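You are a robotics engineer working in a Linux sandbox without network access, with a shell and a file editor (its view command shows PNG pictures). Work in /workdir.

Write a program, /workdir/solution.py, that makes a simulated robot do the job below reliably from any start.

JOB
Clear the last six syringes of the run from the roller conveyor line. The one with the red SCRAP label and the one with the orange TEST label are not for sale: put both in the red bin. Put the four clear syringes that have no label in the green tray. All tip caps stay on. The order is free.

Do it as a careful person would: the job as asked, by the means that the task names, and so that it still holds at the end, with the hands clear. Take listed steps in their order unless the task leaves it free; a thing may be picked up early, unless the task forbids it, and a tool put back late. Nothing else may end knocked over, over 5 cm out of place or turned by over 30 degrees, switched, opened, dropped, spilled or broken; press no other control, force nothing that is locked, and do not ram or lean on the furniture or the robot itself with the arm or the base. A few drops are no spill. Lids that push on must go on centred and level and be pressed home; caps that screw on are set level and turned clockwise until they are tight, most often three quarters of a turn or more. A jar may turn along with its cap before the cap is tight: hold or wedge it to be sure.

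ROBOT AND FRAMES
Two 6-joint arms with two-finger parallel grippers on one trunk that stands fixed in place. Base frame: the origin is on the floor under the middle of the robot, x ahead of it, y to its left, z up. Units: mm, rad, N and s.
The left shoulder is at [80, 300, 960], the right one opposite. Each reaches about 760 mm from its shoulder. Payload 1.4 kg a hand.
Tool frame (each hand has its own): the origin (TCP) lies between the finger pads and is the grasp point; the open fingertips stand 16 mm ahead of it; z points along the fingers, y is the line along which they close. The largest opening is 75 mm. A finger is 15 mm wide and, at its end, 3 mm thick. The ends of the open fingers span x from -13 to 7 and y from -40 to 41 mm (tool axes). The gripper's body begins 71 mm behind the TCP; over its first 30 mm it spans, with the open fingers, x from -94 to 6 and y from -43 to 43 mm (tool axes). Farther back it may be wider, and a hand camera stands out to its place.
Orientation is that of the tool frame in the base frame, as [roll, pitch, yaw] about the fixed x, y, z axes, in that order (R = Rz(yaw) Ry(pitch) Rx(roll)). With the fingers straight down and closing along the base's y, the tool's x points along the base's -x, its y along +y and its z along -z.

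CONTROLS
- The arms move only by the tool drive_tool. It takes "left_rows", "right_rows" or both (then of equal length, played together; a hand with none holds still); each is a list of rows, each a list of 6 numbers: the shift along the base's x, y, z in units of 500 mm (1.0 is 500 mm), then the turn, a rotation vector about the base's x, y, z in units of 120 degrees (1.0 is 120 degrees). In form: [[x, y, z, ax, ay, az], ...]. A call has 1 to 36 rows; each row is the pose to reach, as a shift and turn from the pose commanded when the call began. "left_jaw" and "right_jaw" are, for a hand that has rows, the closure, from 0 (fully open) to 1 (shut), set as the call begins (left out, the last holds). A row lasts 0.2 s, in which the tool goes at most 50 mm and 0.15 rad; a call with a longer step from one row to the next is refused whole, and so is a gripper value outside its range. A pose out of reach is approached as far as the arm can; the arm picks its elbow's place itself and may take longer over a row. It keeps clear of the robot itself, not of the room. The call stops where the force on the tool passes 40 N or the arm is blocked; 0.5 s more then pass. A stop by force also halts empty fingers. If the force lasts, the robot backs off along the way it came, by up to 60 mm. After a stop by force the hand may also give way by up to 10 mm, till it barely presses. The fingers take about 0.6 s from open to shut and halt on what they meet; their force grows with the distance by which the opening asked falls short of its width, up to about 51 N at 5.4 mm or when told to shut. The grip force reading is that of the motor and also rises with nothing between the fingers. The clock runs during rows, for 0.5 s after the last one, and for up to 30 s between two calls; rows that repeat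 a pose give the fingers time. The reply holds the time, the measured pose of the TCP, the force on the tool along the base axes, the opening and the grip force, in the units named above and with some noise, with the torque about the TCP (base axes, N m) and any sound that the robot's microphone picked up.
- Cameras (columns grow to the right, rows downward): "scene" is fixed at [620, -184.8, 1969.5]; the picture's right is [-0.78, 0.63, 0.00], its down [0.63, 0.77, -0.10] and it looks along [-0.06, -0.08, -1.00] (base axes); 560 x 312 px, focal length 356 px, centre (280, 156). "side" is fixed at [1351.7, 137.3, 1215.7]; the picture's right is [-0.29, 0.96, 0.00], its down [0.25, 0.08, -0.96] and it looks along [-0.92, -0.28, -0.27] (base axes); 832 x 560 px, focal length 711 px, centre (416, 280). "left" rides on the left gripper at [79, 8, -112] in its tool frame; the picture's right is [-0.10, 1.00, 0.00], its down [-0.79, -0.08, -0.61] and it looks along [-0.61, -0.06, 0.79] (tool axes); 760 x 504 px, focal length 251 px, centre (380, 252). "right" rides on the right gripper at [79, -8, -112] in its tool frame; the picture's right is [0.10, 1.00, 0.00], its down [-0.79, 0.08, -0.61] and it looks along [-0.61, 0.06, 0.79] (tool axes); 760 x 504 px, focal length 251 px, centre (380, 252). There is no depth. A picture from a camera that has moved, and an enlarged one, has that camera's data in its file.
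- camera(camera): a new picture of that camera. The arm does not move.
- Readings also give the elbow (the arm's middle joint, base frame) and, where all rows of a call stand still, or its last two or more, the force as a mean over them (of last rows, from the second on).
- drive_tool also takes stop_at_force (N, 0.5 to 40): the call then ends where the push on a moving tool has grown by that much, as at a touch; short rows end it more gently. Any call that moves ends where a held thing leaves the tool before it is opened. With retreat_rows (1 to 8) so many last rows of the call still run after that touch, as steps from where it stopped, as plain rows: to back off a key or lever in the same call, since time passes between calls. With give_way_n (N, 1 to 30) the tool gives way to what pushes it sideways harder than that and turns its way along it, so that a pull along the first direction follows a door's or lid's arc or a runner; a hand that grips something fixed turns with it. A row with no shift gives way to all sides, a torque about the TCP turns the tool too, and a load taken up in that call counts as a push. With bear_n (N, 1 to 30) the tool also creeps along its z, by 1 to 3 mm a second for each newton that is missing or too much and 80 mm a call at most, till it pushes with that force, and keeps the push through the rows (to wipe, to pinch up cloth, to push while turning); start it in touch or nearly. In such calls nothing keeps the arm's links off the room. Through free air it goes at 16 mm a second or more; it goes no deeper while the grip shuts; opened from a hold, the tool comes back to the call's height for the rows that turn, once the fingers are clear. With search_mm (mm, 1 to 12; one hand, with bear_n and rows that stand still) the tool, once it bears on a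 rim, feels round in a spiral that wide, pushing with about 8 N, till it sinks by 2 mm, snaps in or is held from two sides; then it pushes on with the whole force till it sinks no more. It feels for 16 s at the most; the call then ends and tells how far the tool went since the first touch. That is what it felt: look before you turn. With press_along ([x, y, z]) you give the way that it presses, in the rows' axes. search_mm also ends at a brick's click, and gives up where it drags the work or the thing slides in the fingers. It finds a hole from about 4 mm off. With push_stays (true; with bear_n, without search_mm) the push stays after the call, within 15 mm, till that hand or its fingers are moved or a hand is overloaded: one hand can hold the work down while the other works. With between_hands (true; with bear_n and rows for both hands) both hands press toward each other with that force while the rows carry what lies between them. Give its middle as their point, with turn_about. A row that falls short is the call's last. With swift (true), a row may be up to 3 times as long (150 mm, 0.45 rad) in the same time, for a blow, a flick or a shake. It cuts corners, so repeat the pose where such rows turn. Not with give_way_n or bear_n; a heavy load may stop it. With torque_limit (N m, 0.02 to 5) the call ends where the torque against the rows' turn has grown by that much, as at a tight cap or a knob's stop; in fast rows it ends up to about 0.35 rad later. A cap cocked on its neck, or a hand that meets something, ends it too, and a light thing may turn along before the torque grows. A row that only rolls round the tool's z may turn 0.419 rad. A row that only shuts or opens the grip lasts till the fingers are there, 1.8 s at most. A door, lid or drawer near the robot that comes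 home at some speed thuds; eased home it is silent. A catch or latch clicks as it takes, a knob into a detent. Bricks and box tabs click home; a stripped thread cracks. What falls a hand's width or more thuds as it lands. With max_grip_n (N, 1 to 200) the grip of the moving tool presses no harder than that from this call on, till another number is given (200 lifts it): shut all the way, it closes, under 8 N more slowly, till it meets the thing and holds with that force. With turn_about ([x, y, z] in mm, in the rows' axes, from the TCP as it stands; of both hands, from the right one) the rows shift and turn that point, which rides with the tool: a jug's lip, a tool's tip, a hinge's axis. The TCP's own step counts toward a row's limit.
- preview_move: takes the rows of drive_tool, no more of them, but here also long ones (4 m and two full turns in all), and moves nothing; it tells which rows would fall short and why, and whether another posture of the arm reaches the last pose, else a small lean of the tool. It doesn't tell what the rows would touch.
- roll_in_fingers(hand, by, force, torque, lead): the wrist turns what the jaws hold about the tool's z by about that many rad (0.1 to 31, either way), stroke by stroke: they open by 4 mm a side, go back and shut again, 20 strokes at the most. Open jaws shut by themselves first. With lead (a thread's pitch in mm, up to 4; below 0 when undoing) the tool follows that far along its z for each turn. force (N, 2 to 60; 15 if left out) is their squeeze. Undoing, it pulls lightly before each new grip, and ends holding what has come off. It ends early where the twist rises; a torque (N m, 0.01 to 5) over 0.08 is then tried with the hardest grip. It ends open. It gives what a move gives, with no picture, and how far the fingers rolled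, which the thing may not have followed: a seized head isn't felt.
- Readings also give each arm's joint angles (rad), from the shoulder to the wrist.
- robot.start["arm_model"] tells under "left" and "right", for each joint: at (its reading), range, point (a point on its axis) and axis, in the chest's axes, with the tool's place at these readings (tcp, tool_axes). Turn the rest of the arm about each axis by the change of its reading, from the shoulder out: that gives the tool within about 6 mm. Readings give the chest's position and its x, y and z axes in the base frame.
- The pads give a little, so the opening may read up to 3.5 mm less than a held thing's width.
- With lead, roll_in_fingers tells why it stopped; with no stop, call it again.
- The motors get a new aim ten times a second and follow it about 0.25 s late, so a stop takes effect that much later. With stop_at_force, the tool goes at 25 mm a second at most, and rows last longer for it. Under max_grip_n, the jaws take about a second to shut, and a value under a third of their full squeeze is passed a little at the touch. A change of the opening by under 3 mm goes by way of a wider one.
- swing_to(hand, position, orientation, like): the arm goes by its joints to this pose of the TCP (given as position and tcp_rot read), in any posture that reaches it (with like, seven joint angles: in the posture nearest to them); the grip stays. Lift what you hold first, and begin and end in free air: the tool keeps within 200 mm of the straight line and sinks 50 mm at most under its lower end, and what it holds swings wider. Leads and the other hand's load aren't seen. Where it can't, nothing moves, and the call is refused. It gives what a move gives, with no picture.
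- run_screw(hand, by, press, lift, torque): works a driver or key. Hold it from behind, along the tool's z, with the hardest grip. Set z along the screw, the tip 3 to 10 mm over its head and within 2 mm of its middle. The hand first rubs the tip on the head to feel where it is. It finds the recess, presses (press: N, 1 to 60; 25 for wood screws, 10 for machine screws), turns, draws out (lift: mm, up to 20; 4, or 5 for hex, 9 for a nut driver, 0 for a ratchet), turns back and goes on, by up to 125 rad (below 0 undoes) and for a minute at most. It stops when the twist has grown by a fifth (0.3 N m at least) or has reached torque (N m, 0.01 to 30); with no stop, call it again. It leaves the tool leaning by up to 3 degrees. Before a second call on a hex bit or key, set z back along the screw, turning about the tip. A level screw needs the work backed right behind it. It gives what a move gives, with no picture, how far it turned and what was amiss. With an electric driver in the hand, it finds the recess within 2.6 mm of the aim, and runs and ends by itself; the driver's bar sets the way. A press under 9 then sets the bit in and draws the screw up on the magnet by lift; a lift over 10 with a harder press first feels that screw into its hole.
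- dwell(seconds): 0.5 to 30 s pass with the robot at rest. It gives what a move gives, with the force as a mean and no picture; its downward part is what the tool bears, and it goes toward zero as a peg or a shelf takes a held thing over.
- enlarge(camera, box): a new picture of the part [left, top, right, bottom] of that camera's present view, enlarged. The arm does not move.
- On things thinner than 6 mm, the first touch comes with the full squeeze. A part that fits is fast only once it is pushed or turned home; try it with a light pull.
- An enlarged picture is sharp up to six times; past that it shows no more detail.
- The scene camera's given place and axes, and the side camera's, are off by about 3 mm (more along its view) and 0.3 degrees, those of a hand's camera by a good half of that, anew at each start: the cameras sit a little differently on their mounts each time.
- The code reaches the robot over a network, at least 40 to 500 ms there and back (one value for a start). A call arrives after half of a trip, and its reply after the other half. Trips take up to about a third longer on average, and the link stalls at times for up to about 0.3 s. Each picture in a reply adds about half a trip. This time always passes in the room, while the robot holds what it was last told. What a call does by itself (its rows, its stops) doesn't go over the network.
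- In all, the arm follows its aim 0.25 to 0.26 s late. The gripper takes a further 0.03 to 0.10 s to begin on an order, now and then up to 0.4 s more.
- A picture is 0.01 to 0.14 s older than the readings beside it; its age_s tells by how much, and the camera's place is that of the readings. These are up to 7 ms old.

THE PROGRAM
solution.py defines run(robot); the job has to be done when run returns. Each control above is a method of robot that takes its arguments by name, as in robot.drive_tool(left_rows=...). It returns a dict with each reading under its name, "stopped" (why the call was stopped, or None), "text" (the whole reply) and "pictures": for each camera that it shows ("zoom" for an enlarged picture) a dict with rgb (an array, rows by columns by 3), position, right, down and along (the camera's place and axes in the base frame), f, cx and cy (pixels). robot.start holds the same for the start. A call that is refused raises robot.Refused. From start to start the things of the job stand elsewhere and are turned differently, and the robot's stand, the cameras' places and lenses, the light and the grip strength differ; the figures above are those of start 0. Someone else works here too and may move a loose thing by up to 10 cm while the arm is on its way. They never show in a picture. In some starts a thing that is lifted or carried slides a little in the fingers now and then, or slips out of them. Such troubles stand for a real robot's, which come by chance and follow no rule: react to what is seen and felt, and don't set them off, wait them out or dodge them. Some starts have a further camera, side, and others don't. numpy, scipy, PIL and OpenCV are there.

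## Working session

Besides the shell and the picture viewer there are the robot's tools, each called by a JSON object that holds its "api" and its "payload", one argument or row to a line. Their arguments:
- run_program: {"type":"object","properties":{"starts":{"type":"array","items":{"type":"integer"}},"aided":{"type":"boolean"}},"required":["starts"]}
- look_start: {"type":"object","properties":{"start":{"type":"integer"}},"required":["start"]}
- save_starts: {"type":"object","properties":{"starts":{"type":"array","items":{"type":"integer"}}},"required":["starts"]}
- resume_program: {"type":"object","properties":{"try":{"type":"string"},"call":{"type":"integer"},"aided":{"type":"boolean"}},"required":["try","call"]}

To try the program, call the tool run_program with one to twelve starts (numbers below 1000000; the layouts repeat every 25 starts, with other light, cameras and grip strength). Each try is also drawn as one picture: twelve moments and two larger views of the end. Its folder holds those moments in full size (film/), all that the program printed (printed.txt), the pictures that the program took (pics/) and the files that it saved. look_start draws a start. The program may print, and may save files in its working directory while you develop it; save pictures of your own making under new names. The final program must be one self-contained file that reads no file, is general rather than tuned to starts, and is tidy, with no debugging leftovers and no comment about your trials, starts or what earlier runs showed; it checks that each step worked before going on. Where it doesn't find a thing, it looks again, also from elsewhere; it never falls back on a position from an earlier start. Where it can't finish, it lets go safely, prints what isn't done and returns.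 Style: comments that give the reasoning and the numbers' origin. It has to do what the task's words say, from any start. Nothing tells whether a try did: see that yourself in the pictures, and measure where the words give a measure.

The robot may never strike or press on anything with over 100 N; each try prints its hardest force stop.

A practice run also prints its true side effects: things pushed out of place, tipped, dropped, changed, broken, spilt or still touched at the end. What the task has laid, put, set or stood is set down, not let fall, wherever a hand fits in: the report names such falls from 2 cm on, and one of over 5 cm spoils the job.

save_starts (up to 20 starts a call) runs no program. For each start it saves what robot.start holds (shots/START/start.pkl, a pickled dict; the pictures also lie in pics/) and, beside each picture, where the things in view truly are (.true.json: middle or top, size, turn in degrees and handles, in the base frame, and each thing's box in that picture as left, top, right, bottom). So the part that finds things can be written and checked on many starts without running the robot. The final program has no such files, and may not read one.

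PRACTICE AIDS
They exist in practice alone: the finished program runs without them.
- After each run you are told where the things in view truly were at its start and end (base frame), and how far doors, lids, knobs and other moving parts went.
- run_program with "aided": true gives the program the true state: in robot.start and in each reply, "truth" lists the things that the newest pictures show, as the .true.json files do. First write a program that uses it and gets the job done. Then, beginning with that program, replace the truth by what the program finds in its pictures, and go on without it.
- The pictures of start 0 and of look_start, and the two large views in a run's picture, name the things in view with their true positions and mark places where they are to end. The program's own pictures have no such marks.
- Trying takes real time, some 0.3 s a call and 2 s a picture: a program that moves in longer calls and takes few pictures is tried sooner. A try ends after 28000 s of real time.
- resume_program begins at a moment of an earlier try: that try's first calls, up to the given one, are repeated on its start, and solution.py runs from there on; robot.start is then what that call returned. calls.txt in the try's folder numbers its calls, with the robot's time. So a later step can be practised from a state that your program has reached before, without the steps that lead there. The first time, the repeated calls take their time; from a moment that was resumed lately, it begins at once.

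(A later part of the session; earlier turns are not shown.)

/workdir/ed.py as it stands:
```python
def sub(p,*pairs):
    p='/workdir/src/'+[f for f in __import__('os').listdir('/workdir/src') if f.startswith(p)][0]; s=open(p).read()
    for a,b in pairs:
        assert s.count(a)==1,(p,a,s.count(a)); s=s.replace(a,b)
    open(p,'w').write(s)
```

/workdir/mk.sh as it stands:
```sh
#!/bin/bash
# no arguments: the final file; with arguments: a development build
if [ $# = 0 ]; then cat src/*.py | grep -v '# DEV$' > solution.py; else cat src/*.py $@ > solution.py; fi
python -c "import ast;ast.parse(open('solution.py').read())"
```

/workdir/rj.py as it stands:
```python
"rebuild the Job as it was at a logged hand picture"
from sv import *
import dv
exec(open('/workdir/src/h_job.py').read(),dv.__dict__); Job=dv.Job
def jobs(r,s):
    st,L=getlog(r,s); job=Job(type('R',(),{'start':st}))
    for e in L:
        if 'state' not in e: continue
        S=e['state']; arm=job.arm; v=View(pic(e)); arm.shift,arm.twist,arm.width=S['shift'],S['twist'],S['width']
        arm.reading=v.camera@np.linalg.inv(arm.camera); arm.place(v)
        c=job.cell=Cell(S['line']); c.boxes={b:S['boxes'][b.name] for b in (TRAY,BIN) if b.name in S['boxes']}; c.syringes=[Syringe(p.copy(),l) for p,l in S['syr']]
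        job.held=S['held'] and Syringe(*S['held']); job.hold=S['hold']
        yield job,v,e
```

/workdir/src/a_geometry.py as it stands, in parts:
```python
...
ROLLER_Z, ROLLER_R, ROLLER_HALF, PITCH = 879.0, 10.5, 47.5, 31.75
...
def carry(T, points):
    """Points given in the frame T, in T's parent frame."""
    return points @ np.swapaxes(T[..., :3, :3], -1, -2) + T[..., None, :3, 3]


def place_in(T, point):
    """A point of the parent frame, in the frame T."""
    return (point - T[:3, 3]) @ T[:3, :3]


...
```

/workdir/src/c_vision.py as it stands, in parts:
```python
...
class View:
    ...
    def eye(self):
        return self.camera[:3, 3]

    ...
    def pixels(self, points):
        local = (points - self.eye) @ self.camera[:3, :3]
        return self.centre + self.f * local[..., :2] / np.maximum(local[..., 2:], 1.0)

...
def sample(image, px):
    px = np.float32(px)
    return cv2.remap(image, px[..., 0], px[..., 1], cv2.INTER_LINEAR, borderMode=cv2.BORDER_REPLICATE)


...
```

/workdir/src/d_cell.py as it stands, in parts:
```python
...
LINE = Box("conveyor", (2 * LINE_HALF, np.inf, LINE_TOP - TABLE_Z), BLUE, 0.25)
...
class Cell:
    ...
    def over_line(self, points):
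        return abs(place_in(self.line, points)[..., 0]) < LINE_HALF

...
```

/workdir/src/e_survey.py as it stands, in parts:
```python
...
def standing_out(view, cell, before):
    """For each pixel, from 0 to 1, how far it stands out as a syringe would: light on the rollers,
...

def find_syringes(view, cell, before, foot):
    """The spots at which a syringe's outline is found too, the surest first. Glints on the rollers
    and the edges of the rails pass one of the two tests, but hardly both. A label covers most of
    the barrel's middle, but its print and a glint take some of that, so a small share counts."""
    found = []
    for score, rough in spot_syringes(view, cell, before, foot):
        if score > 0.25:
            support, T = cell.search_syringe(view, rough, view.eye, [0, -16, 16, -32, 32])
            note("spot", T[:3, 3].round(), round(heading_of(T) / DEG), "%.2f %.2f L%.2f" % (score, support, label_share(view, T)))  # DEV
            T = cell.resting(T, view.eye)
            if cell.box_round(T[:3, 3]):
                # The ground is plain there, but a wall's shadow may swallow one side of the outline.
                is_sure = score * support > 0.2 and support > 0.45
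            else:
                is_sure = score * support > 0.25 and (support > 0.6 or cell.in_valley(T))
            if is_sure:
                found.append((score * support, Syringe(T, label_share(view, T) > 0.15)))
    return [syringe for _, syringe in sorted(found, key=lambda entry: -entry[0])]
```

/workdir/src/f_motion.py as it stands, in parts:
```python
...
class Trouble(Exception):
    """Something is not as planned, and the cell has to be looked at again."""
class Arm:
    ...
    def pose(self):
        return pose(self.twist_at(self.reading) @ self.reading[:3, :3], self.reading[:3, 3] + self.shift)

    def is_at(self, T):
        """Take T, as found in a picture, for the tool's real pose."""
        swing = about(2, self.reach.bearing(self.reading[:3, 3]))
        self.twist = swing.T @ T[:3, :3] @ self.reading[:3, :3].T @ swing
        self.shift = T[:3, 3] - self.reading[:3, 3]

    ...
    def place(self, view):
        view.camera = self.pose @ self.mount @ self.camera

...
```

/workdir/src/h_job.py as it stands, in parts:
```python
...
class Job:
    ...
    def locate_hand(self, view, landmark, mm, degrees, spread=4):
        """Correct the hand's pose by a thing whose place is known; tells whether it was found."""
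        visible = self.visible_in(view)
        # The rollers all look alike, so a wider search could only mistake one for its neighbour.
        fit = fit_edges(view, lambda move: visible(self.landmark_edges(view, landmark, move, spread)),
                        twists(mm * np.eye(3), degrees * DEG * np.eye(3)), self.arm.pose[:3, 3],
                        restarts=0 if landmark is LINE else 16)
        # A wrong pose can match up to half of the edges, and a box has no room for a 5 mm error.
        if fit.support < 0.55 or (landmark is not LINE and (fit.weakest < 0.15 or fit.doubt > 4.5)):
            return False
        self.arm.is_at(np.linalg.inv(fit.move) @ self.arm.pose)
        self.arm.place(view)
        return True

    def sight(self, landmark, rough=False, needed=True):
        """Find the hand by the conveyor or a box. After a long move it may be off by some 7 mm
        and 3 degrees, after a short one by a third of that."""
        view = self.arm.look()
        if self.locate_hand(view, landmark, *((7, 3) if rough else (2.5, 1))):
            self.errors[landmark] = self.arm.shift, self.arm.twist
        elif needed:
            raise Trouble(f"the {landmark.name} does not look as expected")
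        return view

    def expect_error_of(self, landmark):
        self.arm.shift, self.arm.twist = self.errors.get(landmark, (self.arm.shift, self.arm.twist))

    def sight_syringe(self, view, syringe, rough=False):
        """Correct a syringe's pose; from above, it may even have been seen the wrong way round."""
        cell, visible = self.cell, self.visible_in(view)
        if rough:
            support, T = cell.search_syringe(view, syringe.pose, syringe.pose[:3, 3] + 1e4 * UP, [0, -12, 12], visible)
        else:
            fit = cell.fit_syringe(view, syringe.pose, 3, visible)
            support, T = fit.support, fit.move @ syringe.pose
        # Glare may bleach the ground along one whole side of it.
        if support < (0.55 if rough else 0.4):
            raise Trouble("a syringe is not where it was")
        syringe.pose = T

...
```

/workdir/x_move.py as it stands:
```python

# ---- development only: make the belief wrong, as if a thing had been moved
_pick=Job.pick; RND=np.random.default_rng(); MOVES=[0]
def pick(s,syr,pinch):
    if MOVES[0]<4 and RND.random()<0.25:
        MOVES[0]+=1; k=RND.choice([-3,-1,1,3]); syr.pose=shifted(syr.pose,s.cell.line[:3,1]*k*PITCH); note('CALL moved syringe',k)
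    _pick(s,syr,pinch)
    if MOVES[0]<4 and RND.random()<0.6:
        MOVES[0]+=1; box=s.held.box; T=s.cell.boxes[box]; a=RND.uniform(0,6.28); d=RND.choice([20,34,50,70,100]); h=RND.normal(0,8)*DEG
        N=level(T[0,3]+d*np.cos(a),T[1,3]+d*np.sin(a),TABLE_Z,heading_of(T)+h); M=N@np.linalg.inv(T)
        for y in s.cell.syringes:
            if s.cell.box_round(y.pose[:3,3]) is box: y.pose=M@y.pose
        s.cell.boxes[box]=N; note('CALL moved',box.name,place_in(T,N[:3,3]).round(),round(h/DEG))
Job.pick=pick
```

View /workdir/view/a.png

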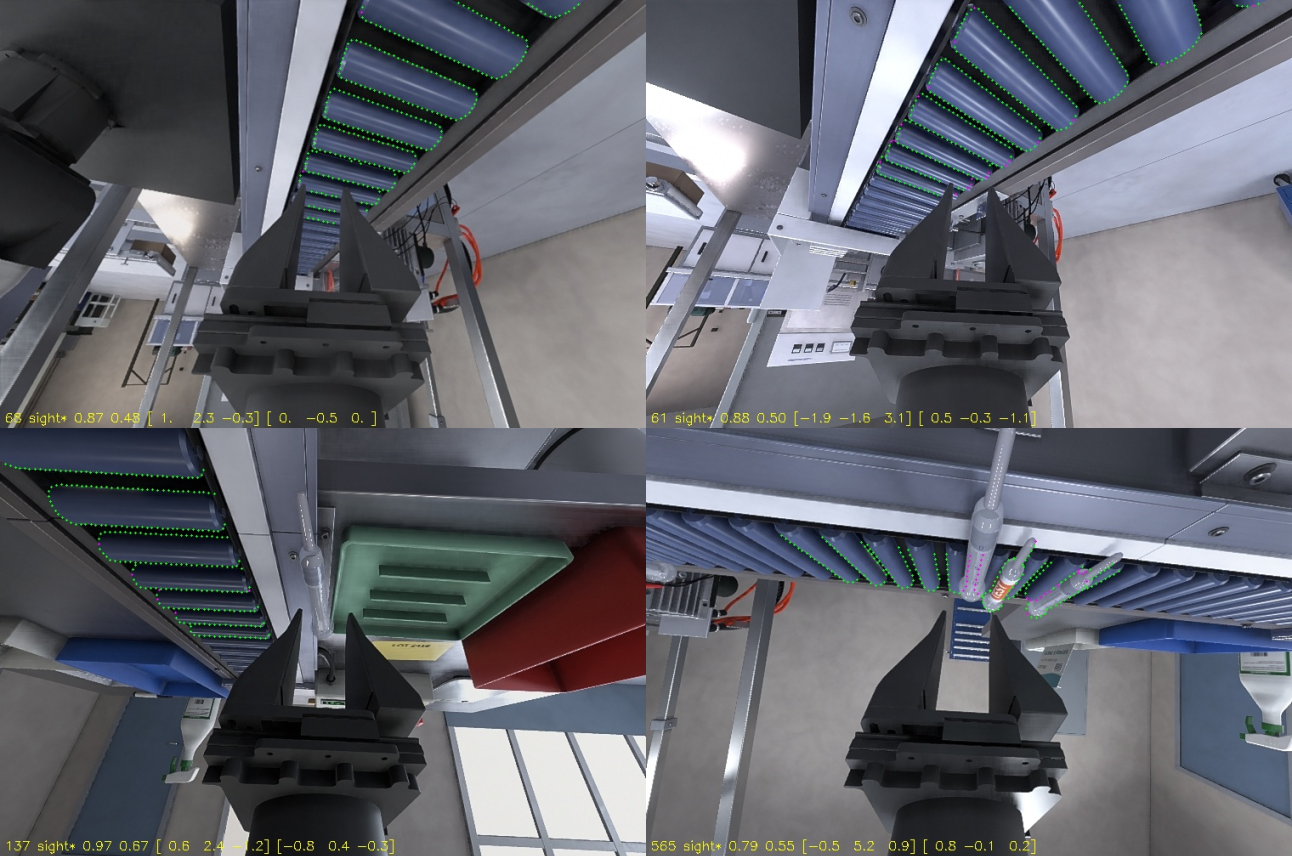

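```bash
cd /workdir; cp -r src old/v22; cat > /tmp/e.py <<'E'
from ed import sub
sub('h',
('''        # A wrong pose can match up to half of the edges, and a box has no room for a 5 mm error.
        if fit.support < 0.55 or (landmark is not LINE and (fit.weakest < 0.15 or fit.doubt > 4.5)):
            return False
        self.arm.is_at(np.linalg.inv(fit.move) @ self.arm.pose)
        self.arm.place(view)
        return True
''','''        found = np.linalg.inv(fit.move) @ self.arm.pose
        if landmark is LINE:
            is_found = fit.support > 0.55
        else:
            # A wrong pose can match two thirds of a box's edges, and a box has no room for a 5 mm
            # error. A jump of three times the usual error means that the box itself has been moved,
            # unless a new look from above keeps showing it in the same place.
            jump = np.linalg.norm(found[:2, 3] - self.arm.pose[:2, 3])
            is_found = fit.support > 0.7 and fit.weakest > 0.15 and fit.doubt < 4.5 and jump < 20 + 3 * self.troubles
        if is_found:
            self.arm.is_at(found)
            self.arm.place(view)
        return is_found
'''),
('''        elif needed:
            raise Trouble(f"the {landmark.name} does not look as expected")
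''','''        elif needed:
            # The fault may lie in the error measured here before, so that is not used again.
            self.errors.pop(landmark, None)
            self.expect_error_of(landmark)
            raise Trouble(f"the {landmark.name} does not look as expected")
'''),
('''        self.arm.shift, self.arm.twist = self.errors.get(landmark, (self.arm.shift, self.arm.twist))
''','''        """Go by the hand's error as last measured there, or else at the conveyor, which stands fast."""
        self.arm.shift, self.arm.twist = self.errors.get(landmark) or self.errors.get(LINE) or (np.zeros(3), np.eye(3))
'''),
('''        if support < (0.55 if rough else 0.4):
''','''        if support < (0.55 if rough else 0.4) or is_bare_roller(view, cell, T):
'''))
sub('e',
('''def find_syringes(view, cell, before, foot):
''','''def is_bare_roller(view, cell, T):
    """Whether the outline of a syringe at T holds only a roller, which is of much the same shape
    but dark. A barrel stands out all along, so a third of that is a safe bound."""
    barrel = carry(T, np.outer(np.linspace(-55, 25, 20), [1, 0, 0]))
    barrel = barrel[abs(place_in(cell.line, barrel)[:, 0]) < ROLLER_HALF]
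    return len(barrel) > 10 and sample(standing_out(view, cell, None), view.pixels(barrel)[None]).mean() < 0.3


def find_syringes(view, cell, before, foot):
'''))
E
python /tmp/e.py; cat > t_bare.py <<'E'
from rj import *
import re
n=0;bad=[]
for f in sorted(glob.glob('runs/019*/log.pkl')+glob.glob('runs/02[0-4]*/log.pkl')):
    r,s=map(int,re.findall(r'(\d+)_start(\d+)',f)[0])
    for job,v,e in jobs(r,s):
        c=job.cell
        if job.held or not c.complete or not c.syringes: continue
        p=job.arm.pose[:3,3]; y=min(c.syringes,key=lambda y:np.linalg.norm(y.pose[:2,3]-p[:2]))
        if not c.over_line(y.pose[:3,3]) or np.linalg.norm(y.pose[:2,3]-p[:2])>75 or p[2]-y.pose[2,3]>40: continue
        n+=1
        barrel = carry(y.pose, np.outer(np.linspace(-55, 25, 20), [1, 0, 0]))
        barrel = barrel[abs(place_in(c.line, barrel)[:, 0]) < ROLLER_HALF]
        if len(barrel)>10:
            m=sample(standing_out(v,c,None),v.pixels(barrel)[None]).mean()
            if m<.7: bad.append((r,s,e['state']['fit'],round(float(m),2)))
print(n,bad)
E
time python t_bare.py
```

```text
333 [(19, 125, 8, 0.46), (19, 125, 22, 0.67), (19, 125, 60, 0.67), (19, 138, 8, 0.6), (19, 138, 78, 0.45), (19, 73, 8, 0.67), (20, 11, 32, 0.64), (20, 13, 8, 0.36), (20, 13, 147, 0.57), (20, 13, 394, 0.69), (20, 13, 1140, 0.58), (20, 13, 1142, 0.59), (20, 25, 8, 0.6), (20, 25, 22, 0.66), (20, 25, 28, 0.45), (20, 25, 52, 0.56), (20, 25, 76, 0.67), (20, 25, 83, 0.65), (21, 200, 8, 0.51), (21, 200, 22, 0.69), (21, 200, 60, 0.62), (21, 213, 8, 0.36), (21, 213, 22, 0.39), (21, 213, 52, 0.46), (21, 213, 54, 0.43), (21, 223, 8, 0.65), (23, 300, 8, 0.53), (23, 300, 22, 0.64), (23, 300, 60, 0.64), (23, 313, 8, 0.55), (23, 323, 8, 0.67), (24, 11, 70, 0.0), (24, 18, 37, 0.0), (24, 20, 69, 0.0), (24, 24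, 39, 0.0)]
real	0m15.161s
user	0m16.510s
sys	0m1.467s
```

```bash
cd /workdir; cat > /tmp/e.py <<'E'
from ed import sub
sub('h',('''        if support < (0.55 if rough else 0.4) or is_bare_roller(view, cell, T):
''','''        if support < (0.55 if rough else 0.4) or (rough and is_bare_roller(view, cell, T)):
'''))
sub('e',('''but dark. A barrel stands out all along, so a third of that is a safe bound."""''','''but dark. A barrel stands out all along, though the fingers may hide up to half of it."""'''),
('.mean() < 0.3\n','.mean() < 0.25\n'))
E
python /tmp/e.py
sed -i 's/or p\[2\]-y.pose\[2,3\]>40: continue/or not 34<p[2]-y.pose[2,3]<90: continue\n        if not job.locate_hand(v,LINE,7,3): continue/; s/m<.7/m<.8/' t_bare.py; time python t_bare.py; ./mk.sh dev.py x_move.py; awk 'length>120' src/*.py | grep -v DEV
```

```text
510 [(19, 125, 1, 0.64), (19, 125, 57, 0.76), (19, 138, 1, 0.74), (19, 138, 22, 0.77), (19, 138, 78, 0.5), (20, 13, 1, 0.71), (20, 13, 147, 0.57), (20, 13, 1137, 0.72), (20, 25, 1, 0.69), (20, 25, 8, 0.58), (20, 25, 45, 0.71), (20, 25, 52, 0.58), (20, 25, 73, 0.75), (20, 25, 78, 0.77), (20, 25, 80, 0.75), (21, 200, 1, 0.76), (21, 200, 22, 0.7), (21, 213, 1, 0.6), (21, 213, 49, 0.61), (23, 300, 1, 0.65), (24, 11, 56, 0.0), (24, 11, 63, 0.31), (24, 11, 70, 0.0), (24, 18, 23, 0.0), (24, 18, 30, 0.0), (24, 18, 37, 0.0), (24, 2, 23, 0.0), (24, 20, 55, 0.0), (24, 20, 62, 0.07), (24, 20, 69, 0.0), (24, 20, 71, 0.0), (24, 24, 25, 0.0), (24, 24, 32, 0.0), (24, 24, 39, 0.0)]
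real	1m3.149s
user	1m59.296s
sys	0m0.726s
```

{"api": "run_program", "payload": {
  "starts": [20,18,11,24,4,6,22,1],
  "aided": true
}}

```text
start 20: the program ran to its end; ended at 380 s after 248 calls; force stops 0; side effects: none; picture: runs/025_start20/film.png
truly, at the start (base frame, mm): syringe middle [521.0, -568.0, 890.0], turned 0.0 degrees; syringe tray middle [625.0, -343.0, 870.0], turned 179.0 degrees; syringe middle [394.0, -567.0, 890.0], turned 0.0 degrees; syringe middle [331.0, -566.0, 890.0], turned 0.0 degrees; syringe middle [267.0, -567.0, 890.0], turned 0.0 degrees; test syringe middle [458.0, -563.0, 890.0], turned 180.0 degrees; reject bin middle [635.0, -175.0, 897.0], turned 90.0 degrees; scrap syringe middle [204.0, -563.0, 890.0], turned 180.0 degrees; tip cap middle [203.0, -497.0, 890.0], turned 180.0 degrees; syringe plunger middle [204.0, -584.0, 890.0], slid to -0.0 (shut 0.0, open 66.0); tip cap middle [267.0, -501.0, 891.0], turned 0.0 degrees; syringe plunger middle [267.0, -588.0, 890.0], slid to 0.0 (shut 0.0, open 66.0); tip cap middle [331.0, -500.0, 891.0], turned 0.0 degrees; syringe plunger middle [331.0, -587.0, 890.0], slid to 0.0 (shut 0.0, open 66.0); roller chain middle [346.0, -560.0, 879.0], slid to -0.0 (shut -4.0, open 36.0); tip cap middle [394.0, -501.0, 891.0], turned 0.0 degrees
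truly, at the end (base frame, mm): syringe middle [580.0, -331.0, 875.0], turned 178.0 degrees; syringe tray middle [625.0, -343.0, 870.0], turned 179.0 degrees; syringe middle [641.0, -350.0, 875.0], turned 1.0 degrees; syringe middle [608.0, -346.0, 875.0], turned -3.0 degrees; syringe middle [673.0, -332.0, 875.0], turned 179.0 degrees; test syringe middle [651.0, -162.0, 875.0], turned -84.0 degrees; reject bin middle [635.0, -175.0, 897.0], turned 90.0 degrees; scrap syringe middle [646.0, -204.0, 875.0], turned -91.0 degrees; tip cap middle [585.0, -160.0, 872.0], turned -84.0 degrees; tip cap middle [580.0, -203.0, 872.0], turned -91.0 degrees; syringe plunger middle [581.0, -310.0, 876.0], slid to -0.0 (shut 0.0, open 66.0)
truly, parts that move: syringe plunger slides from 0 (shut) to 66 (open) mm: -0 at the start, -0 to -0 on the way, -0 at the end; roller chain slides from -4 (shut) to 36 (open) mm: -0 at the start, -0 to -0 on the way, -0 at the end; conveyor emergency stop slides from 0 (shut) to 8 (open) mm: 0 at the start, 0 to 0 on the way, 0 at the end; speed dial turns from 0 (shut) to 100 (open) degrees: 50 at the start, 50 to 50 on the way, 50 at the end; line main switch turns from 0 (shut) to 90 (open) degrees: 90 at the start, 90 to 90 on the way, 90 at the end
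Backing off, since a syringe is not where it was.
Backing off, since the green tray does not look as expected.
Backing off, since a syringe is not where it was.
Done: 4 of 4 syringes seen in the green tray.
Done: 2 of 2 syringes seen in the red bin.

start 18: the program ran to its end; ended at 318 s after 219 calls; force stops 0; side effects: none; picture: runs/025_start18/film.png
truly, at the start (base frame, mm): syringe middle [521.0, -568.0, 890.0], turned 0.0 degrees; syringe tray middle [616.0, -362.0, 872.0], turned 80.0 degrees; syringe middle [394.0, -567.0, 890.0], turned 0.0 degrees; syringe middle [331.0, -566.0, 890.0], turned 0.0 degrees; syringe middle [267.0, -567.0, 890.0], turned 0.0 degrees; test syringe middle [458.0, -563.0, 890.0], turned 180.0 degrees; reject bin middle [635.0, -175.0, 897.0], turned 90.0 degrees; scrap syringe middle [204.0, -563.0, 890.0], turned 180.0 degrees; syringe plunger middle [204.0, -584.0, 890.0], slid to -0.0 (shut 0.0, open 66.0); tip cap middle [203.0, -497.0, 890.0], turned 180.0 degrees; syringe plunger middle [267.0, -588.0, 890.0], slid to 0.0 (shut 0.0, open 66.0); tip cap middle [267.0, -501.0, 891.0], turned 0.0 degrees; syringe plunger middle [331.0, -587.0, 890.0], slid to 0.0 (shut 0.0, open 66.0); tip cap middle [331.0, -500.0, 891.0], turned 0.0 degrees; roller chain middle [346.0, -560.0, 879.0], slid to -0.0 (shut -4.0, open 36.0); syringe plunger middle [394.0, -588.0, 890.0], slid to -0.0 (shut 0.0, open 66.0)
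truly, at the end (base frame, mm): syringe middle [628.0, -341.0, 876.0], turned 82.0 degrees; syringe tray middle [616.0, -362.0, 872.0], turned 80.0 degrees; syringe middle [623.0, -374.0, 877.0], turned 76.0 degrees; syringe middle [617.0, -407.0, 878.0], turned 73.0 degrees; syringe middle [637.0, -310.0, 875.0], turned 82.0 degrees; test syringe middle [647.0, -147.0, 875.0], turned -86.0 degrees; reject bin middle [635.0, -175.0, 897.0], turned 90.0 degrees; scrap syringe middle [648.0, -177.0, 875.0], turned -103.0 degrees; tip cap middle [581.0, -145.0, 872.0], turned -86.0 degrees; tip cap middle [583.0, -162.0, 872.0], turned -103.0 degrees; tip cap middle [572.0, -300.0, 873.0], turned 82.0 degrees
truly, parts that move: syringe plunger slides from 0 (shut) to 66 (open) mm: -0 at the start, -0 to -0 on the way, -0 at the end; roller chain slides from -4 (shut) to 36 (open) mm: -0 at the start, -0 to -0 on the way, -0 at the end; speed dial turns from 0 (shut) to 100 (open) degrees: 50 at the start, 50 to 50 on the way, 50 at the end; conveyor emergency stop slides from 0 (shut) to 8 (open) mm: 0 at the start, 0 to 0 on the way, 0 at the end
Backing off, since the green tray does not look as expected.
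Backing off, since the green tray does not look as expected.
Done: 4 of 4 syringes seen in the green tray.
Done: 2 of 2 syringes seen in the red bin.

start 11: the program ran to its end; ended at 364 s after 254 calls; force stops 0; side effects: none; picture: runs/025_start11/film.png
truly, at the start (base frame, mm): syringe middle [471.0, -618.0, 890.0], turned 0.0 degrees; syringe tray middle [576.0, -397.0, 870.0], turned -81.0 degrees; syringe middle [344.0, -617.0, 890.0], turned 0.0 degrees; syringe middle [281.0, -616.0, 890.0], turned 0.0 degrees; syringe middle [217.0, -617.0, 890.0], turned 0.0 degrees; test syringe middle [408.0, -613.0, 890.0], turned 180.0 degrees; reject bin middle [533.0, -199.0, 897.0], turned 5.0 degrees; scrap syringe middle [154.0, -613.0, 890.0], turned 180.0 degrees; tip cap middle [153.0, -547.0, 890.0], turned 180.0 degrees; tip cap middle [217.0, -551.0, 891.0], turned 0.0 degrees; syringe plunger middle [154.0, -634.0, 890.0], slid to -0.0 (shut 0.0, open 66.0); syringe plunger middle [217.0, -638.0, 890.0], slid to 0.0 (shut 0.0, open 66.0); tip cap middle [281.0, -550.0, 891.0], turned 0.0 degrees; syringe plunger middle [281.0, -637.0, 890.0], slid to 0.0 (shut 0.0, open 66.0); roller chain middle [296.0, -610.0, 879.0], slid to -0.0 (shut -4.0, open 36.0); tip cap middle [344.0, -551.0, 891.0], turned 0.0 degrees
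truly, at the end (base frame, mm): syringe middle [589.0, -410.0, 875.0], turned 101.0 degrees; syringe tray middle [576.0, -397.0, 870.0], turned -81.0 degrees; syringe middle [581.0, -378.0, 875.0], turned 98.0 degrees; syringe middle [576.0, -346.0, 875.0], turned 92.0 degrees; syringe middle [594.0, -443.0, 875.0], turned 100.0 degrees; test syringe middle [565.0, -209.0, 875.0], turned -172.0 degrees; reject bin middle [533.0, -199.0, 897.0], turned 5.0 degrees; scrap syringe middle [532.0, -186.0, 875.0], turned 4.0 degrees; syringe plunger middle [530.0, -165.0, 876.0], slid to 0.0 (shut 0.0, open 66.0); tip cap middle [559.0, -143.0, 872.0], turned -172.0 degrees; tip cap middle [538.0, -252.0, 872.0], turned 4.0 degrees; syringe plunger middle [567.0, -230.0, 876.0], slid to 0.0 (shut 0.0, open 66.0); tip cap middle [511.0, -358.0, 872.0], turned 92.0 degrees; tip cap middle [516.0, -389.0, 872.0], turned 98.0 degrees
truly, parts that move: syringe plunger slides from 0 (shut) to 66 (open) mm: -0 at the start, -0 to -0 on the way, 0 at the end; roller chain slides from -4 (shut) to 36 (open) mm: -0 at the start, -0 to -0 on the way, -0 at the end; conveyor emergency stop slides from 0 (shut) to 8 (open) mm: 0 at the start, 0 to 0 on the way, 0 at the end; speed dial turns from 0 (shut) to 100 (open) degrees: 50 at the start, 50 to 50 on the way, 50 at the end; line main switch turns from 0 (shut) to 90 (open) degrees: 90 at the start, 90 to 90 on the way, 90 at the end
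Backing off, since the red bin does not look as expected.
Backing off, since a syringe is not where it was.
Backing off, since the green tray does not look as expected.
Backing off, since the green tray does not look as expected.
Done: 4 of 4 syringes seen in the green tray.
Done: 2 of 2 syringes seen in the red bin.

start 24: the program ran to its end; ended at 348 s after 217 calls; force stops 0; side effects: none; picture: runs/025_start24/film.png
truly, at the start (base frame, mm): syringe middle [521.0, -568.0, 890.0], turned 0.0 degrees; syringe tray middle [626.0, -359.0, 870.0], turned -93.0 degrees; syringe middle [394.0, -567.0, 890.0], turned 0.0 degrees; syringe middle [331.0, -566.0, 890.0], turned 0.0 degrees; syringe middle [267.0, -567.0, 890.0], turned 0.0 degrees; test syringe middle [458.0, -563.0, 890.0], turned 180.0 degrees; reject bin middle [621.0, -175.0, 897.0], turned -88.0 degrees; scrap syringe middle [204.0, -563.0, 890.0], turned 180.0 degrees; syringe plunger middle [204.0, -584.0, 890.0], slid to -0.0 (shut 0.0, open 66.0); tip cap middle [203.0, -497.0, 890.0], turned 180.0 degrees; tip cap middle [267.0, -501.0, 891.0], turned 0.0 degrees; syringe plunger middle [267.0, -588.0, 890.0], slid to 0.0 (shut 0.0, open 66.0); tip cap middle [331.0, -500.0, 891.0], turned 0.0 degrees; syringe plunger middle [331.0, -587.0, 890.0], slid to 0.0 (shut 0.0, open 66.0); roller chain middle [346.0, -560.0, 879.0], slid to -0.0 (shut -4.0, open 36.0); tip cap middle [394.0, -501.0, 891.0], turned 0.0 degrees
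truly, at the end (base frame, mm): syringe middle [633.0, -373.0, 875.0], turned 88.0 degrees; syringe tray middle [627.0, -356.0, 870.0], turned -93.0 degrees; syringe middle [637.0, -345.0, 875.0], turned 86.0 degrees; syringe middle [634.0, -305.0, 875.0], turned 86.0 degrees; syringe middle [632.0, -402.0, 875.0], turned 88.0 degrees; test syringe middle [627.0, -168.0, 875.0], turned -78.0 degrees; reject bin middle [621.0, -175.0, 897.0], turned -88.0 degrees; scrap syringe middle [633.0, -206.0, 875.0], turned -89.0 degrees; tip cap middle [561.0, -170.0, 872.0], turned -78.0 degrees; tip cap middle [567.0, -207.0, 872.0], turned -89.0 degrees; tip cap middle [568.0, -302.0, 872.0], turned 86.0 degrees; tip cap middle [571.0, -342.0, 872.0], turned 86.0 degrees
truly, parts that move: syringe plunger slides from 0 (shut) to 66 (open) mm: -0 at the start, -0 to -0 on the way, 0 at the end; roller chain slides from -4 (shut) to 36 (open) mm: -0 at the start, -0 to -0 on the way, -0 at the end; conveyor emergency stop slides from 0 (shut) to 8 (open) mm: 0 at the start, 0 to 0 on the way, 0 at the end; speed dial turns from 0 (shut) to 100 (open) degrees: 50 at the start, 50 to 50 on the way, 50 at the end
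Backing off, since the red bin does not look as expected.
Done: 4 of 4 syringes seen in the green tray.
Done: 2 of 2 syringes seen in the red bin.

start 4: the program ran to its end; ended at 382 s after 274 calls; force stops 0; side effects: none; picture: runs/025_start4/film.png
truly, at the start (base frame, mm): syringe middle [521.0, -568.0, 890.0], turned 0.0 degrees; syringe tray middle [616.0, -343.0, 872.0], turned 68.0 degrees; syringe middle [394.0, -567.0, 890.0], turned 0.0 degrees; syringe middle [331.0, -566.0, 890.0], turned 0.0 degrees; syringe middle [267.0, -567.0, 890.0], turned 0.0 degrees; test syringe middle [458.0, -563.0, 890.0], turned 180.0 degrees; reject bin middle [704.0, -154.0, 897.0], turned 92.0 degrees; scrap syringe middle [204.0, -563.0, 890.0], turned 180.0 degrees; syringe plunger middle [204.0, -584.0, 890.0], slid to -0.0 (shut 0.0, open 66.0); tip cap middle [203.0, -497.0, 890.0], turned 180.0 degrees; tip cap middle [267.0, -501.0, 891.0], turned 0.0 degrees; syringe plunger middle [267.0, -588.0, 890.0], slid to 0.0 (shut 0.0, open 66.0); syringe plunger middle [331.0, -587.0, 890.0], slid to 0.0 (shut 0.0, open 66.0); tip cap middle [331.0, -500.0, 891.0], turned 0.0 degrees; roller chain middle [346.0, -560.0, 879.0], slid to -0.0 (shut -4.0, open 36.0); tip cap middle [394.0, -501.0, 891.0], turned 0.0 degrees
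truly, at the end (base frame, mm): syringe middle [631.0, -325.0, 876.0], turned 68.0 degrees; syringe tray middle [616.0, -343.0, 872.0], turned 68.0 degrees; syringe middle [620.0, -356.0, 877.0], turned 65.0 degrees; syringe middle [605.0, -386.0, 878.0], turned 62.0 degrees; syringe middle [644.0, -295.0, 875.0], turned 69.0 degrees; test syringe middle [707.0, -128.0, 875.0], turned -85.0 degrees; reject bin middle [704.0, -154.0, 897.0], turned 92.0 degrees; scrap syringe middle [716.0, -193.0, 875.0], turned 84.0 degrees; tip cap middle [583.0, -269.0, 872.0], turned 69.0 degrees; tip cap middle [570.0, -300.0, 873.0], turned 68.0 degrees; tip cap middle [559.0, -331.0, 874.0], turned 64.0 degrees; tip cap middle [544.0, -361.0, 875.0], turned 61.0 degrees
truly, parts that move: syringe plunger slides from 0 (shut) to 66 (open) mm: -0 at the start, -0 to -0 on the way, -0 at the end; roller chain slides from -4 (shut) to 36 (open) mm: -0 at the start, -0 to -0 on the way, -0 at the end; conveyor emergency stop slides from 0 (shut) to 8 (open) mm: 0 at the start, 0 to 0 on the way, 0 at the end; speed dial turns from 0 (shut) to 100 (open) degrees: 50 at the start, 50 to 50 on the way, 50 at the end
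Backing off, since a syringe is not where it was.
Backing off, since the green tray does not look as expected.
Backing off, since the red bin does not look as expected.
Backing off, since a syringe is not where it was.
Done: 4 of 4 syringes seen in the green tray.
Done: 2 of 2 syringes seen in the red bin.

start 6: the program ran to its end; ended at 383 s after 259 calls; force stops 0; side effects: none; picture: runs/025_start6/film.png
truly, at the start (base frame, mm): syringe middle [471.0, -568.0, 890.0], turned 0.0 degrees; syringe tray middle [568.0, -341.0, 870.0], turned 2.0 degrees; syringe middle [344.0, -567.0, 890.0], turned 0.0 degrees; syringe middle [281.0, -566.0, 890.0], turned 0.0 degrees; syringe middle [217.0, -567.0, 890.0], turned 0.0 degrees; test syringe middle [408.0, -563.0, 890.0], turned 180.0 degrees; reject bin middle [585.0, -175.0, 897.0], turned 90.0 degrees; scrap syringe middle [154.0, -563.0, 890.0], turned 180.0 degrees; tip cap middle [153.0, -497.0, 890.0], turned 180.0 degrees; syringe plunger middle [154.0, -584.0, 890.0], slid to -0.0 (shut 0.0, open 66.0); tip cap middle [217.0, -501.0, 891.0], turned 0.0 degrees; syringe plunger middle [217.0, -588.0, 890.0], slid to 0.0 (shut 0.0, open 66.0); tip cap middle [281.0, -500.0, 891.0], turned 0.0 degrees; syringe plunger middle [281.0, -587.0, 890.0], slid to 0.0 (shut 0.0, open 66.0); roller chain middle [296.0, -560.0, 879.0], slid to -0.0 (shut -4.0, open 36.0); tip cap middle [344.0, -501.0, 891.0], turned 0.0 degrees
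truly, at the end (base frame, mm): syringe middle [546.0, -349.0, 875.0], turned 6.0 degrees; syringe tray middle [567.0, -341.0, 870.0], turned 2.0 degrees; syringe middle [580.0, -350.0, 875.0], turned 0.0 degrees; syringe middle [521.0, -331.0, 875.0], turned 179.0 degrees; syringe middle [618.0, -349.0, 875.0], turned 5.0 degrees; test syringe middle [599.0, -151.0, 875.0], turned -89.0 degrees; reject bin middle [585.0, -175.0, 897.0], turned 90.0 degrees; scrap syringe middle [602.0, -189.0, 875.0], turned -96.0 degrees; tip cap middle [533.0, -151.0, 872.0], turned -89.0 degrees; tip cap middle [536.0, -182.0, 872.0], turned -96.0 degrees; syringe plunger middle [521.0, -310.0, 876.0], slid to 0.0 (shut 0.0, open 66.0); tip cap middle [546.0, -283.0, 872.0], turned 6.0 degrees; tip cap middle [578.0, -285.0, 872.0], turned 0.0 degrees; syringe plunger middle [620.0, -152.0, 876.0], slid to -0.0 (shut 0.0, open 66.0); sponge middle [680.0, -20.0, 876.0]; syringe plunger middle [623.0, -191.0, 876.0], slid to -0.0 (shut 0.0, open 66.0)
truly, parts that move: syringe plunger slides from 0 (shut) to 66 (open) mm: -0 at the start, -0 to -0 on the way, -0 at the end; roller chain slides from -4 (shut) to 36 (open) mm: -0 at the start, -0 to -0 on the way, -0 at the end; conveyor emergency stop slides from 0 (shut) to 8 (open) mm: 0 at the start, 0 to 0 on the way, 0 at the end; speed dial turns from 0 (shut) to 100 (open) degrees: 50 at the start, 50 to 50 on the way, 50 at the end
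Backing off, since the red bin does not look as expected.
Backing off, since the green tray does not look as expected.
Backing off, since the green tray does not look as expected.
Backing off, since a syringe is not where it was.
Done: 4 of 4 syringes seen in the green tray.
Done: 2 of 2 syringes seen in the red bin.

start 22: the program ran to its end; ended at 379 s after 254 calls; force stops 0; side effects: none; picture: runs/025_start22/film.png
truly, at the start (base frame, mm): syringe middle [521.0, -568.0, 890.0], turned 0.0 degrees; syringe tray middle [600.0, -331.0, 870.0], turned -168.0 degrees; syringe middle [394.0, -567.0, 890.0], turned 0.0 degrees; syringe middle [331.0, -566.0, 890.0], turned 0.0 degrees; syringe middle [267.0, -567.0, 890.0], turned 0.0 degrees; test syringe middle [458.0, -563.0, 890.0], turned 180.0 degrees; reject bin middle [586.0, -118.0, 897.0], turned -175.0 degrees; scrap syringe middle [204.0, -563.0, 890.0], turned 180.0 degrees; tip cap middle [203.0, -497.0, 890.0], turned 180.0 degrees; syringe plunger middle [204.0, -584.0, 890.0], slid to -0.0 (shut 0.0, open 66.0); tip cap middle [267.0, -501.0, 891.0], turned 0.0 degrees; syringe plunger middle [267.0, -588.0, 890.0], slid to 0.0 (shut 0.0, open 66.0); tip cap middle [331.0, -500.0, 891.0], turned 0.0 degrees; syringe plunger middle [331.0, -587.0, 890.0], slid to 0.0 (shut 0.0, open 66.0); roller chain middle [346.0, -560.0, 879.0], slid to -0.0 (shut -4.0, open 36.0); tip cap middle [394.0, -501.0, 891.0], turned 0.0 degrees
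truly, at the end (base frame, mm): syringe middle [554.0, -350.0, 875.0], turned 14.0 degrees; syringe tray middle [600.0, -331.0, 870.0], turned -168.0 degrees; syringe middle [585.0, -340.0, 875.0], turned 11.0 degrees; syringe middle [623.0, -335.0, 875.0], turned 5.0 degrees; syringe middle [648.0, -312.0, 875.0], turned -169.0 degrees; test syringe middle [629.0, -99.0, 875.0], turned 175.0 degrees; reject bin middle [586.0, -118.0, 897.0], turned -175.0 degrees; scrap syringe middle [601.0, -109.0, 875.0], turned 11.0 degrees; tip cap middle [541.0, -286.0, 872.0], turned 14.0 degrees; syringe plunger middle [597.0, -89.0, 876.0], slid to -0.0 (shut 0.0, open 66.0); tip cap middle [571.0, -276.0, 872.0], turned 11.0 degrees; tip cap middle [615.0, -174.0, 872.0], turned 11.0 degrees; syringe plunger middle [627.0, -78.0, 876.0], slid to 0.0 (shut 0.0, open 66.0); tip cap middle [632.0, -165.0, 872.0], turned 174.0 degrees; tip cap middle [608.0, -271.0, 872.0], turned 5.0 degrees; syringe plunger middle [559.0, -371.0, 876.0], slid to -0.0 (shut 0.0, open 66.0)
truly, parts that move: syringe plunger slides from 0 (shut) to 66 (open) mm: -0 at the start, -0 to -0 on the way, -0 at the end; roller chain slides from -4 (shut) to 36 (open) mm: -0 at the start, -0 to -0 on the way, -0 at the end; conveyor emergency stop slides from 0 (shut) to 8 (open) mm: 0 at the start, 0 to 0 on the way, 0 at the end; speed dial turns from 0 (shut) to 100 (open) degrees: 50 at the start, 50 to 50 on the way, 50 at the end
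Backing off, since a syringe is not where it was.
Backing off, since the red bin does not look as expected.
Backing off, since the green tray does not look as expected.
Done: 4 of 4 syringes seen in the green tray.
Done: 2 of 2 syringes seen in the red bin.

start 1: the program ran to its end; ended at 371 s after 232 calls; force stops 0; side effects: none; picture: runs/025_start1/film.png
truly, at the start (base frame, mm): syringe middle [521.0, -568.0, 890.0], turned 0.0 degrees; syringe tray middle [636.0, -345.0, 870.0], turned 179.0 degrees; syringe middle [394.0, -567.0, 890.0], turned 0.0 degrees; syringe middle [331.0, -566.0, 890.0], turned 0.0 degrees; syringe middle [267.0, -567.0, 890.0], turned 0.0 degrees; test syringe middle [458.0, -563.0, 890.0], turned 180.0 degrees; reject bin middle [635.0, -175.0, 897.0], turned 90.0 degrees; scrap syringe middle [204.0, -563.0, 890.0], turned 180.0 degrees; syringe plunger middle [204.0, -584.0, 890.0], slid to -0.0 (shut 0.0, open 66.0); tip cap middle [203.0, -497.0, 890.0], turned 180.0 degrees; syringe plunger middle [267.0, -588.0, 890.0], slid to 0.0 (shut 0.0, open 66.0); tip cap middle [267.0, -501.0, 891.0], turned 0.0 degrees; syringe plunger middle [331.0, -587.0, 890.0], slid to 0.0 (shut 0.0, open 66.0); tip cap middle [331.0, -500.0, 891.0], turned 0.0 degrees; roller chain middle [346.0, -560.0, 879.0], slid to -0.0 (shut -4.0, open 36.0); syringe plunger middle [394.0, -588.0, 890.0], slid to -0.0 (shut 0.0, open 66.0)
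truly, at the end (base frame, mm): syringe middle [658.0, -332.0, 875.0], turned -180.0 degrees; syringe tray middle [636.0, -345.0, 870.0], turned 179.0 degrees; syringe middle [586.0, -331.0, 875.0], turned 171.0 degrees; syringe middle [618.0, -336.0, 875.0], turned 0.0 degrees; syringe middle [690.0, -336.0, 875.0], turned -180.0 degrees; test syringe middle [650.0, -139.0, 875.0], turned -88.0 degrees; reject bin middle [635.0, -175.0, 897.0], turned 90.0 degrees; scrap syringe middle [649.0, -169.0, 875.0], turned -102.0 degrees; tip cap middle [584.0, -140.0, 872.0], turned -88.0 degrees; tip cap middle [584.0, -155.0, 872.0], turned -102.0 degrees
truly, parts that move: syringe plunger slides from 0 (shut) to 66 (open) mm: -0 at the start, -0 to -0 on the way, 0 at the end; roller chain slides from -4 (shut) to 36 (open) mm: -0 at the start, -0 to -0 on the way, -0 at the end; conveyor emergency stop slides from 0 (shut) to 8 (open) mm: 0 at the start, 0 to 0 on the way, 0 at the end; speed dial turns from 0 (shut) to 100 (open) degrees: 50 at the start, 50 to 50 on the way, 50 at the end
Backing off, since the red bin does not look as expected.
Backing off, since the green tray does not look as expected.
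Done: 4 of 4 syringes seen in the green tray.
Done: 2 of 2 syringes seen in the red bin.
```

```bash
cd /workdir; ./mk.sh; cp -r src old/v23; cp solution.py old/final_c.py; awk 'length>120' solution.py; grep -n -e 'note' -e DEV -e 'open(' -e truth solution.py; wc -l solution.py; md5sum solution.py
```

```text
1692 solution.py
6e95f348a3089c2a9a6bdc31d8efd0e6  solution.py
```

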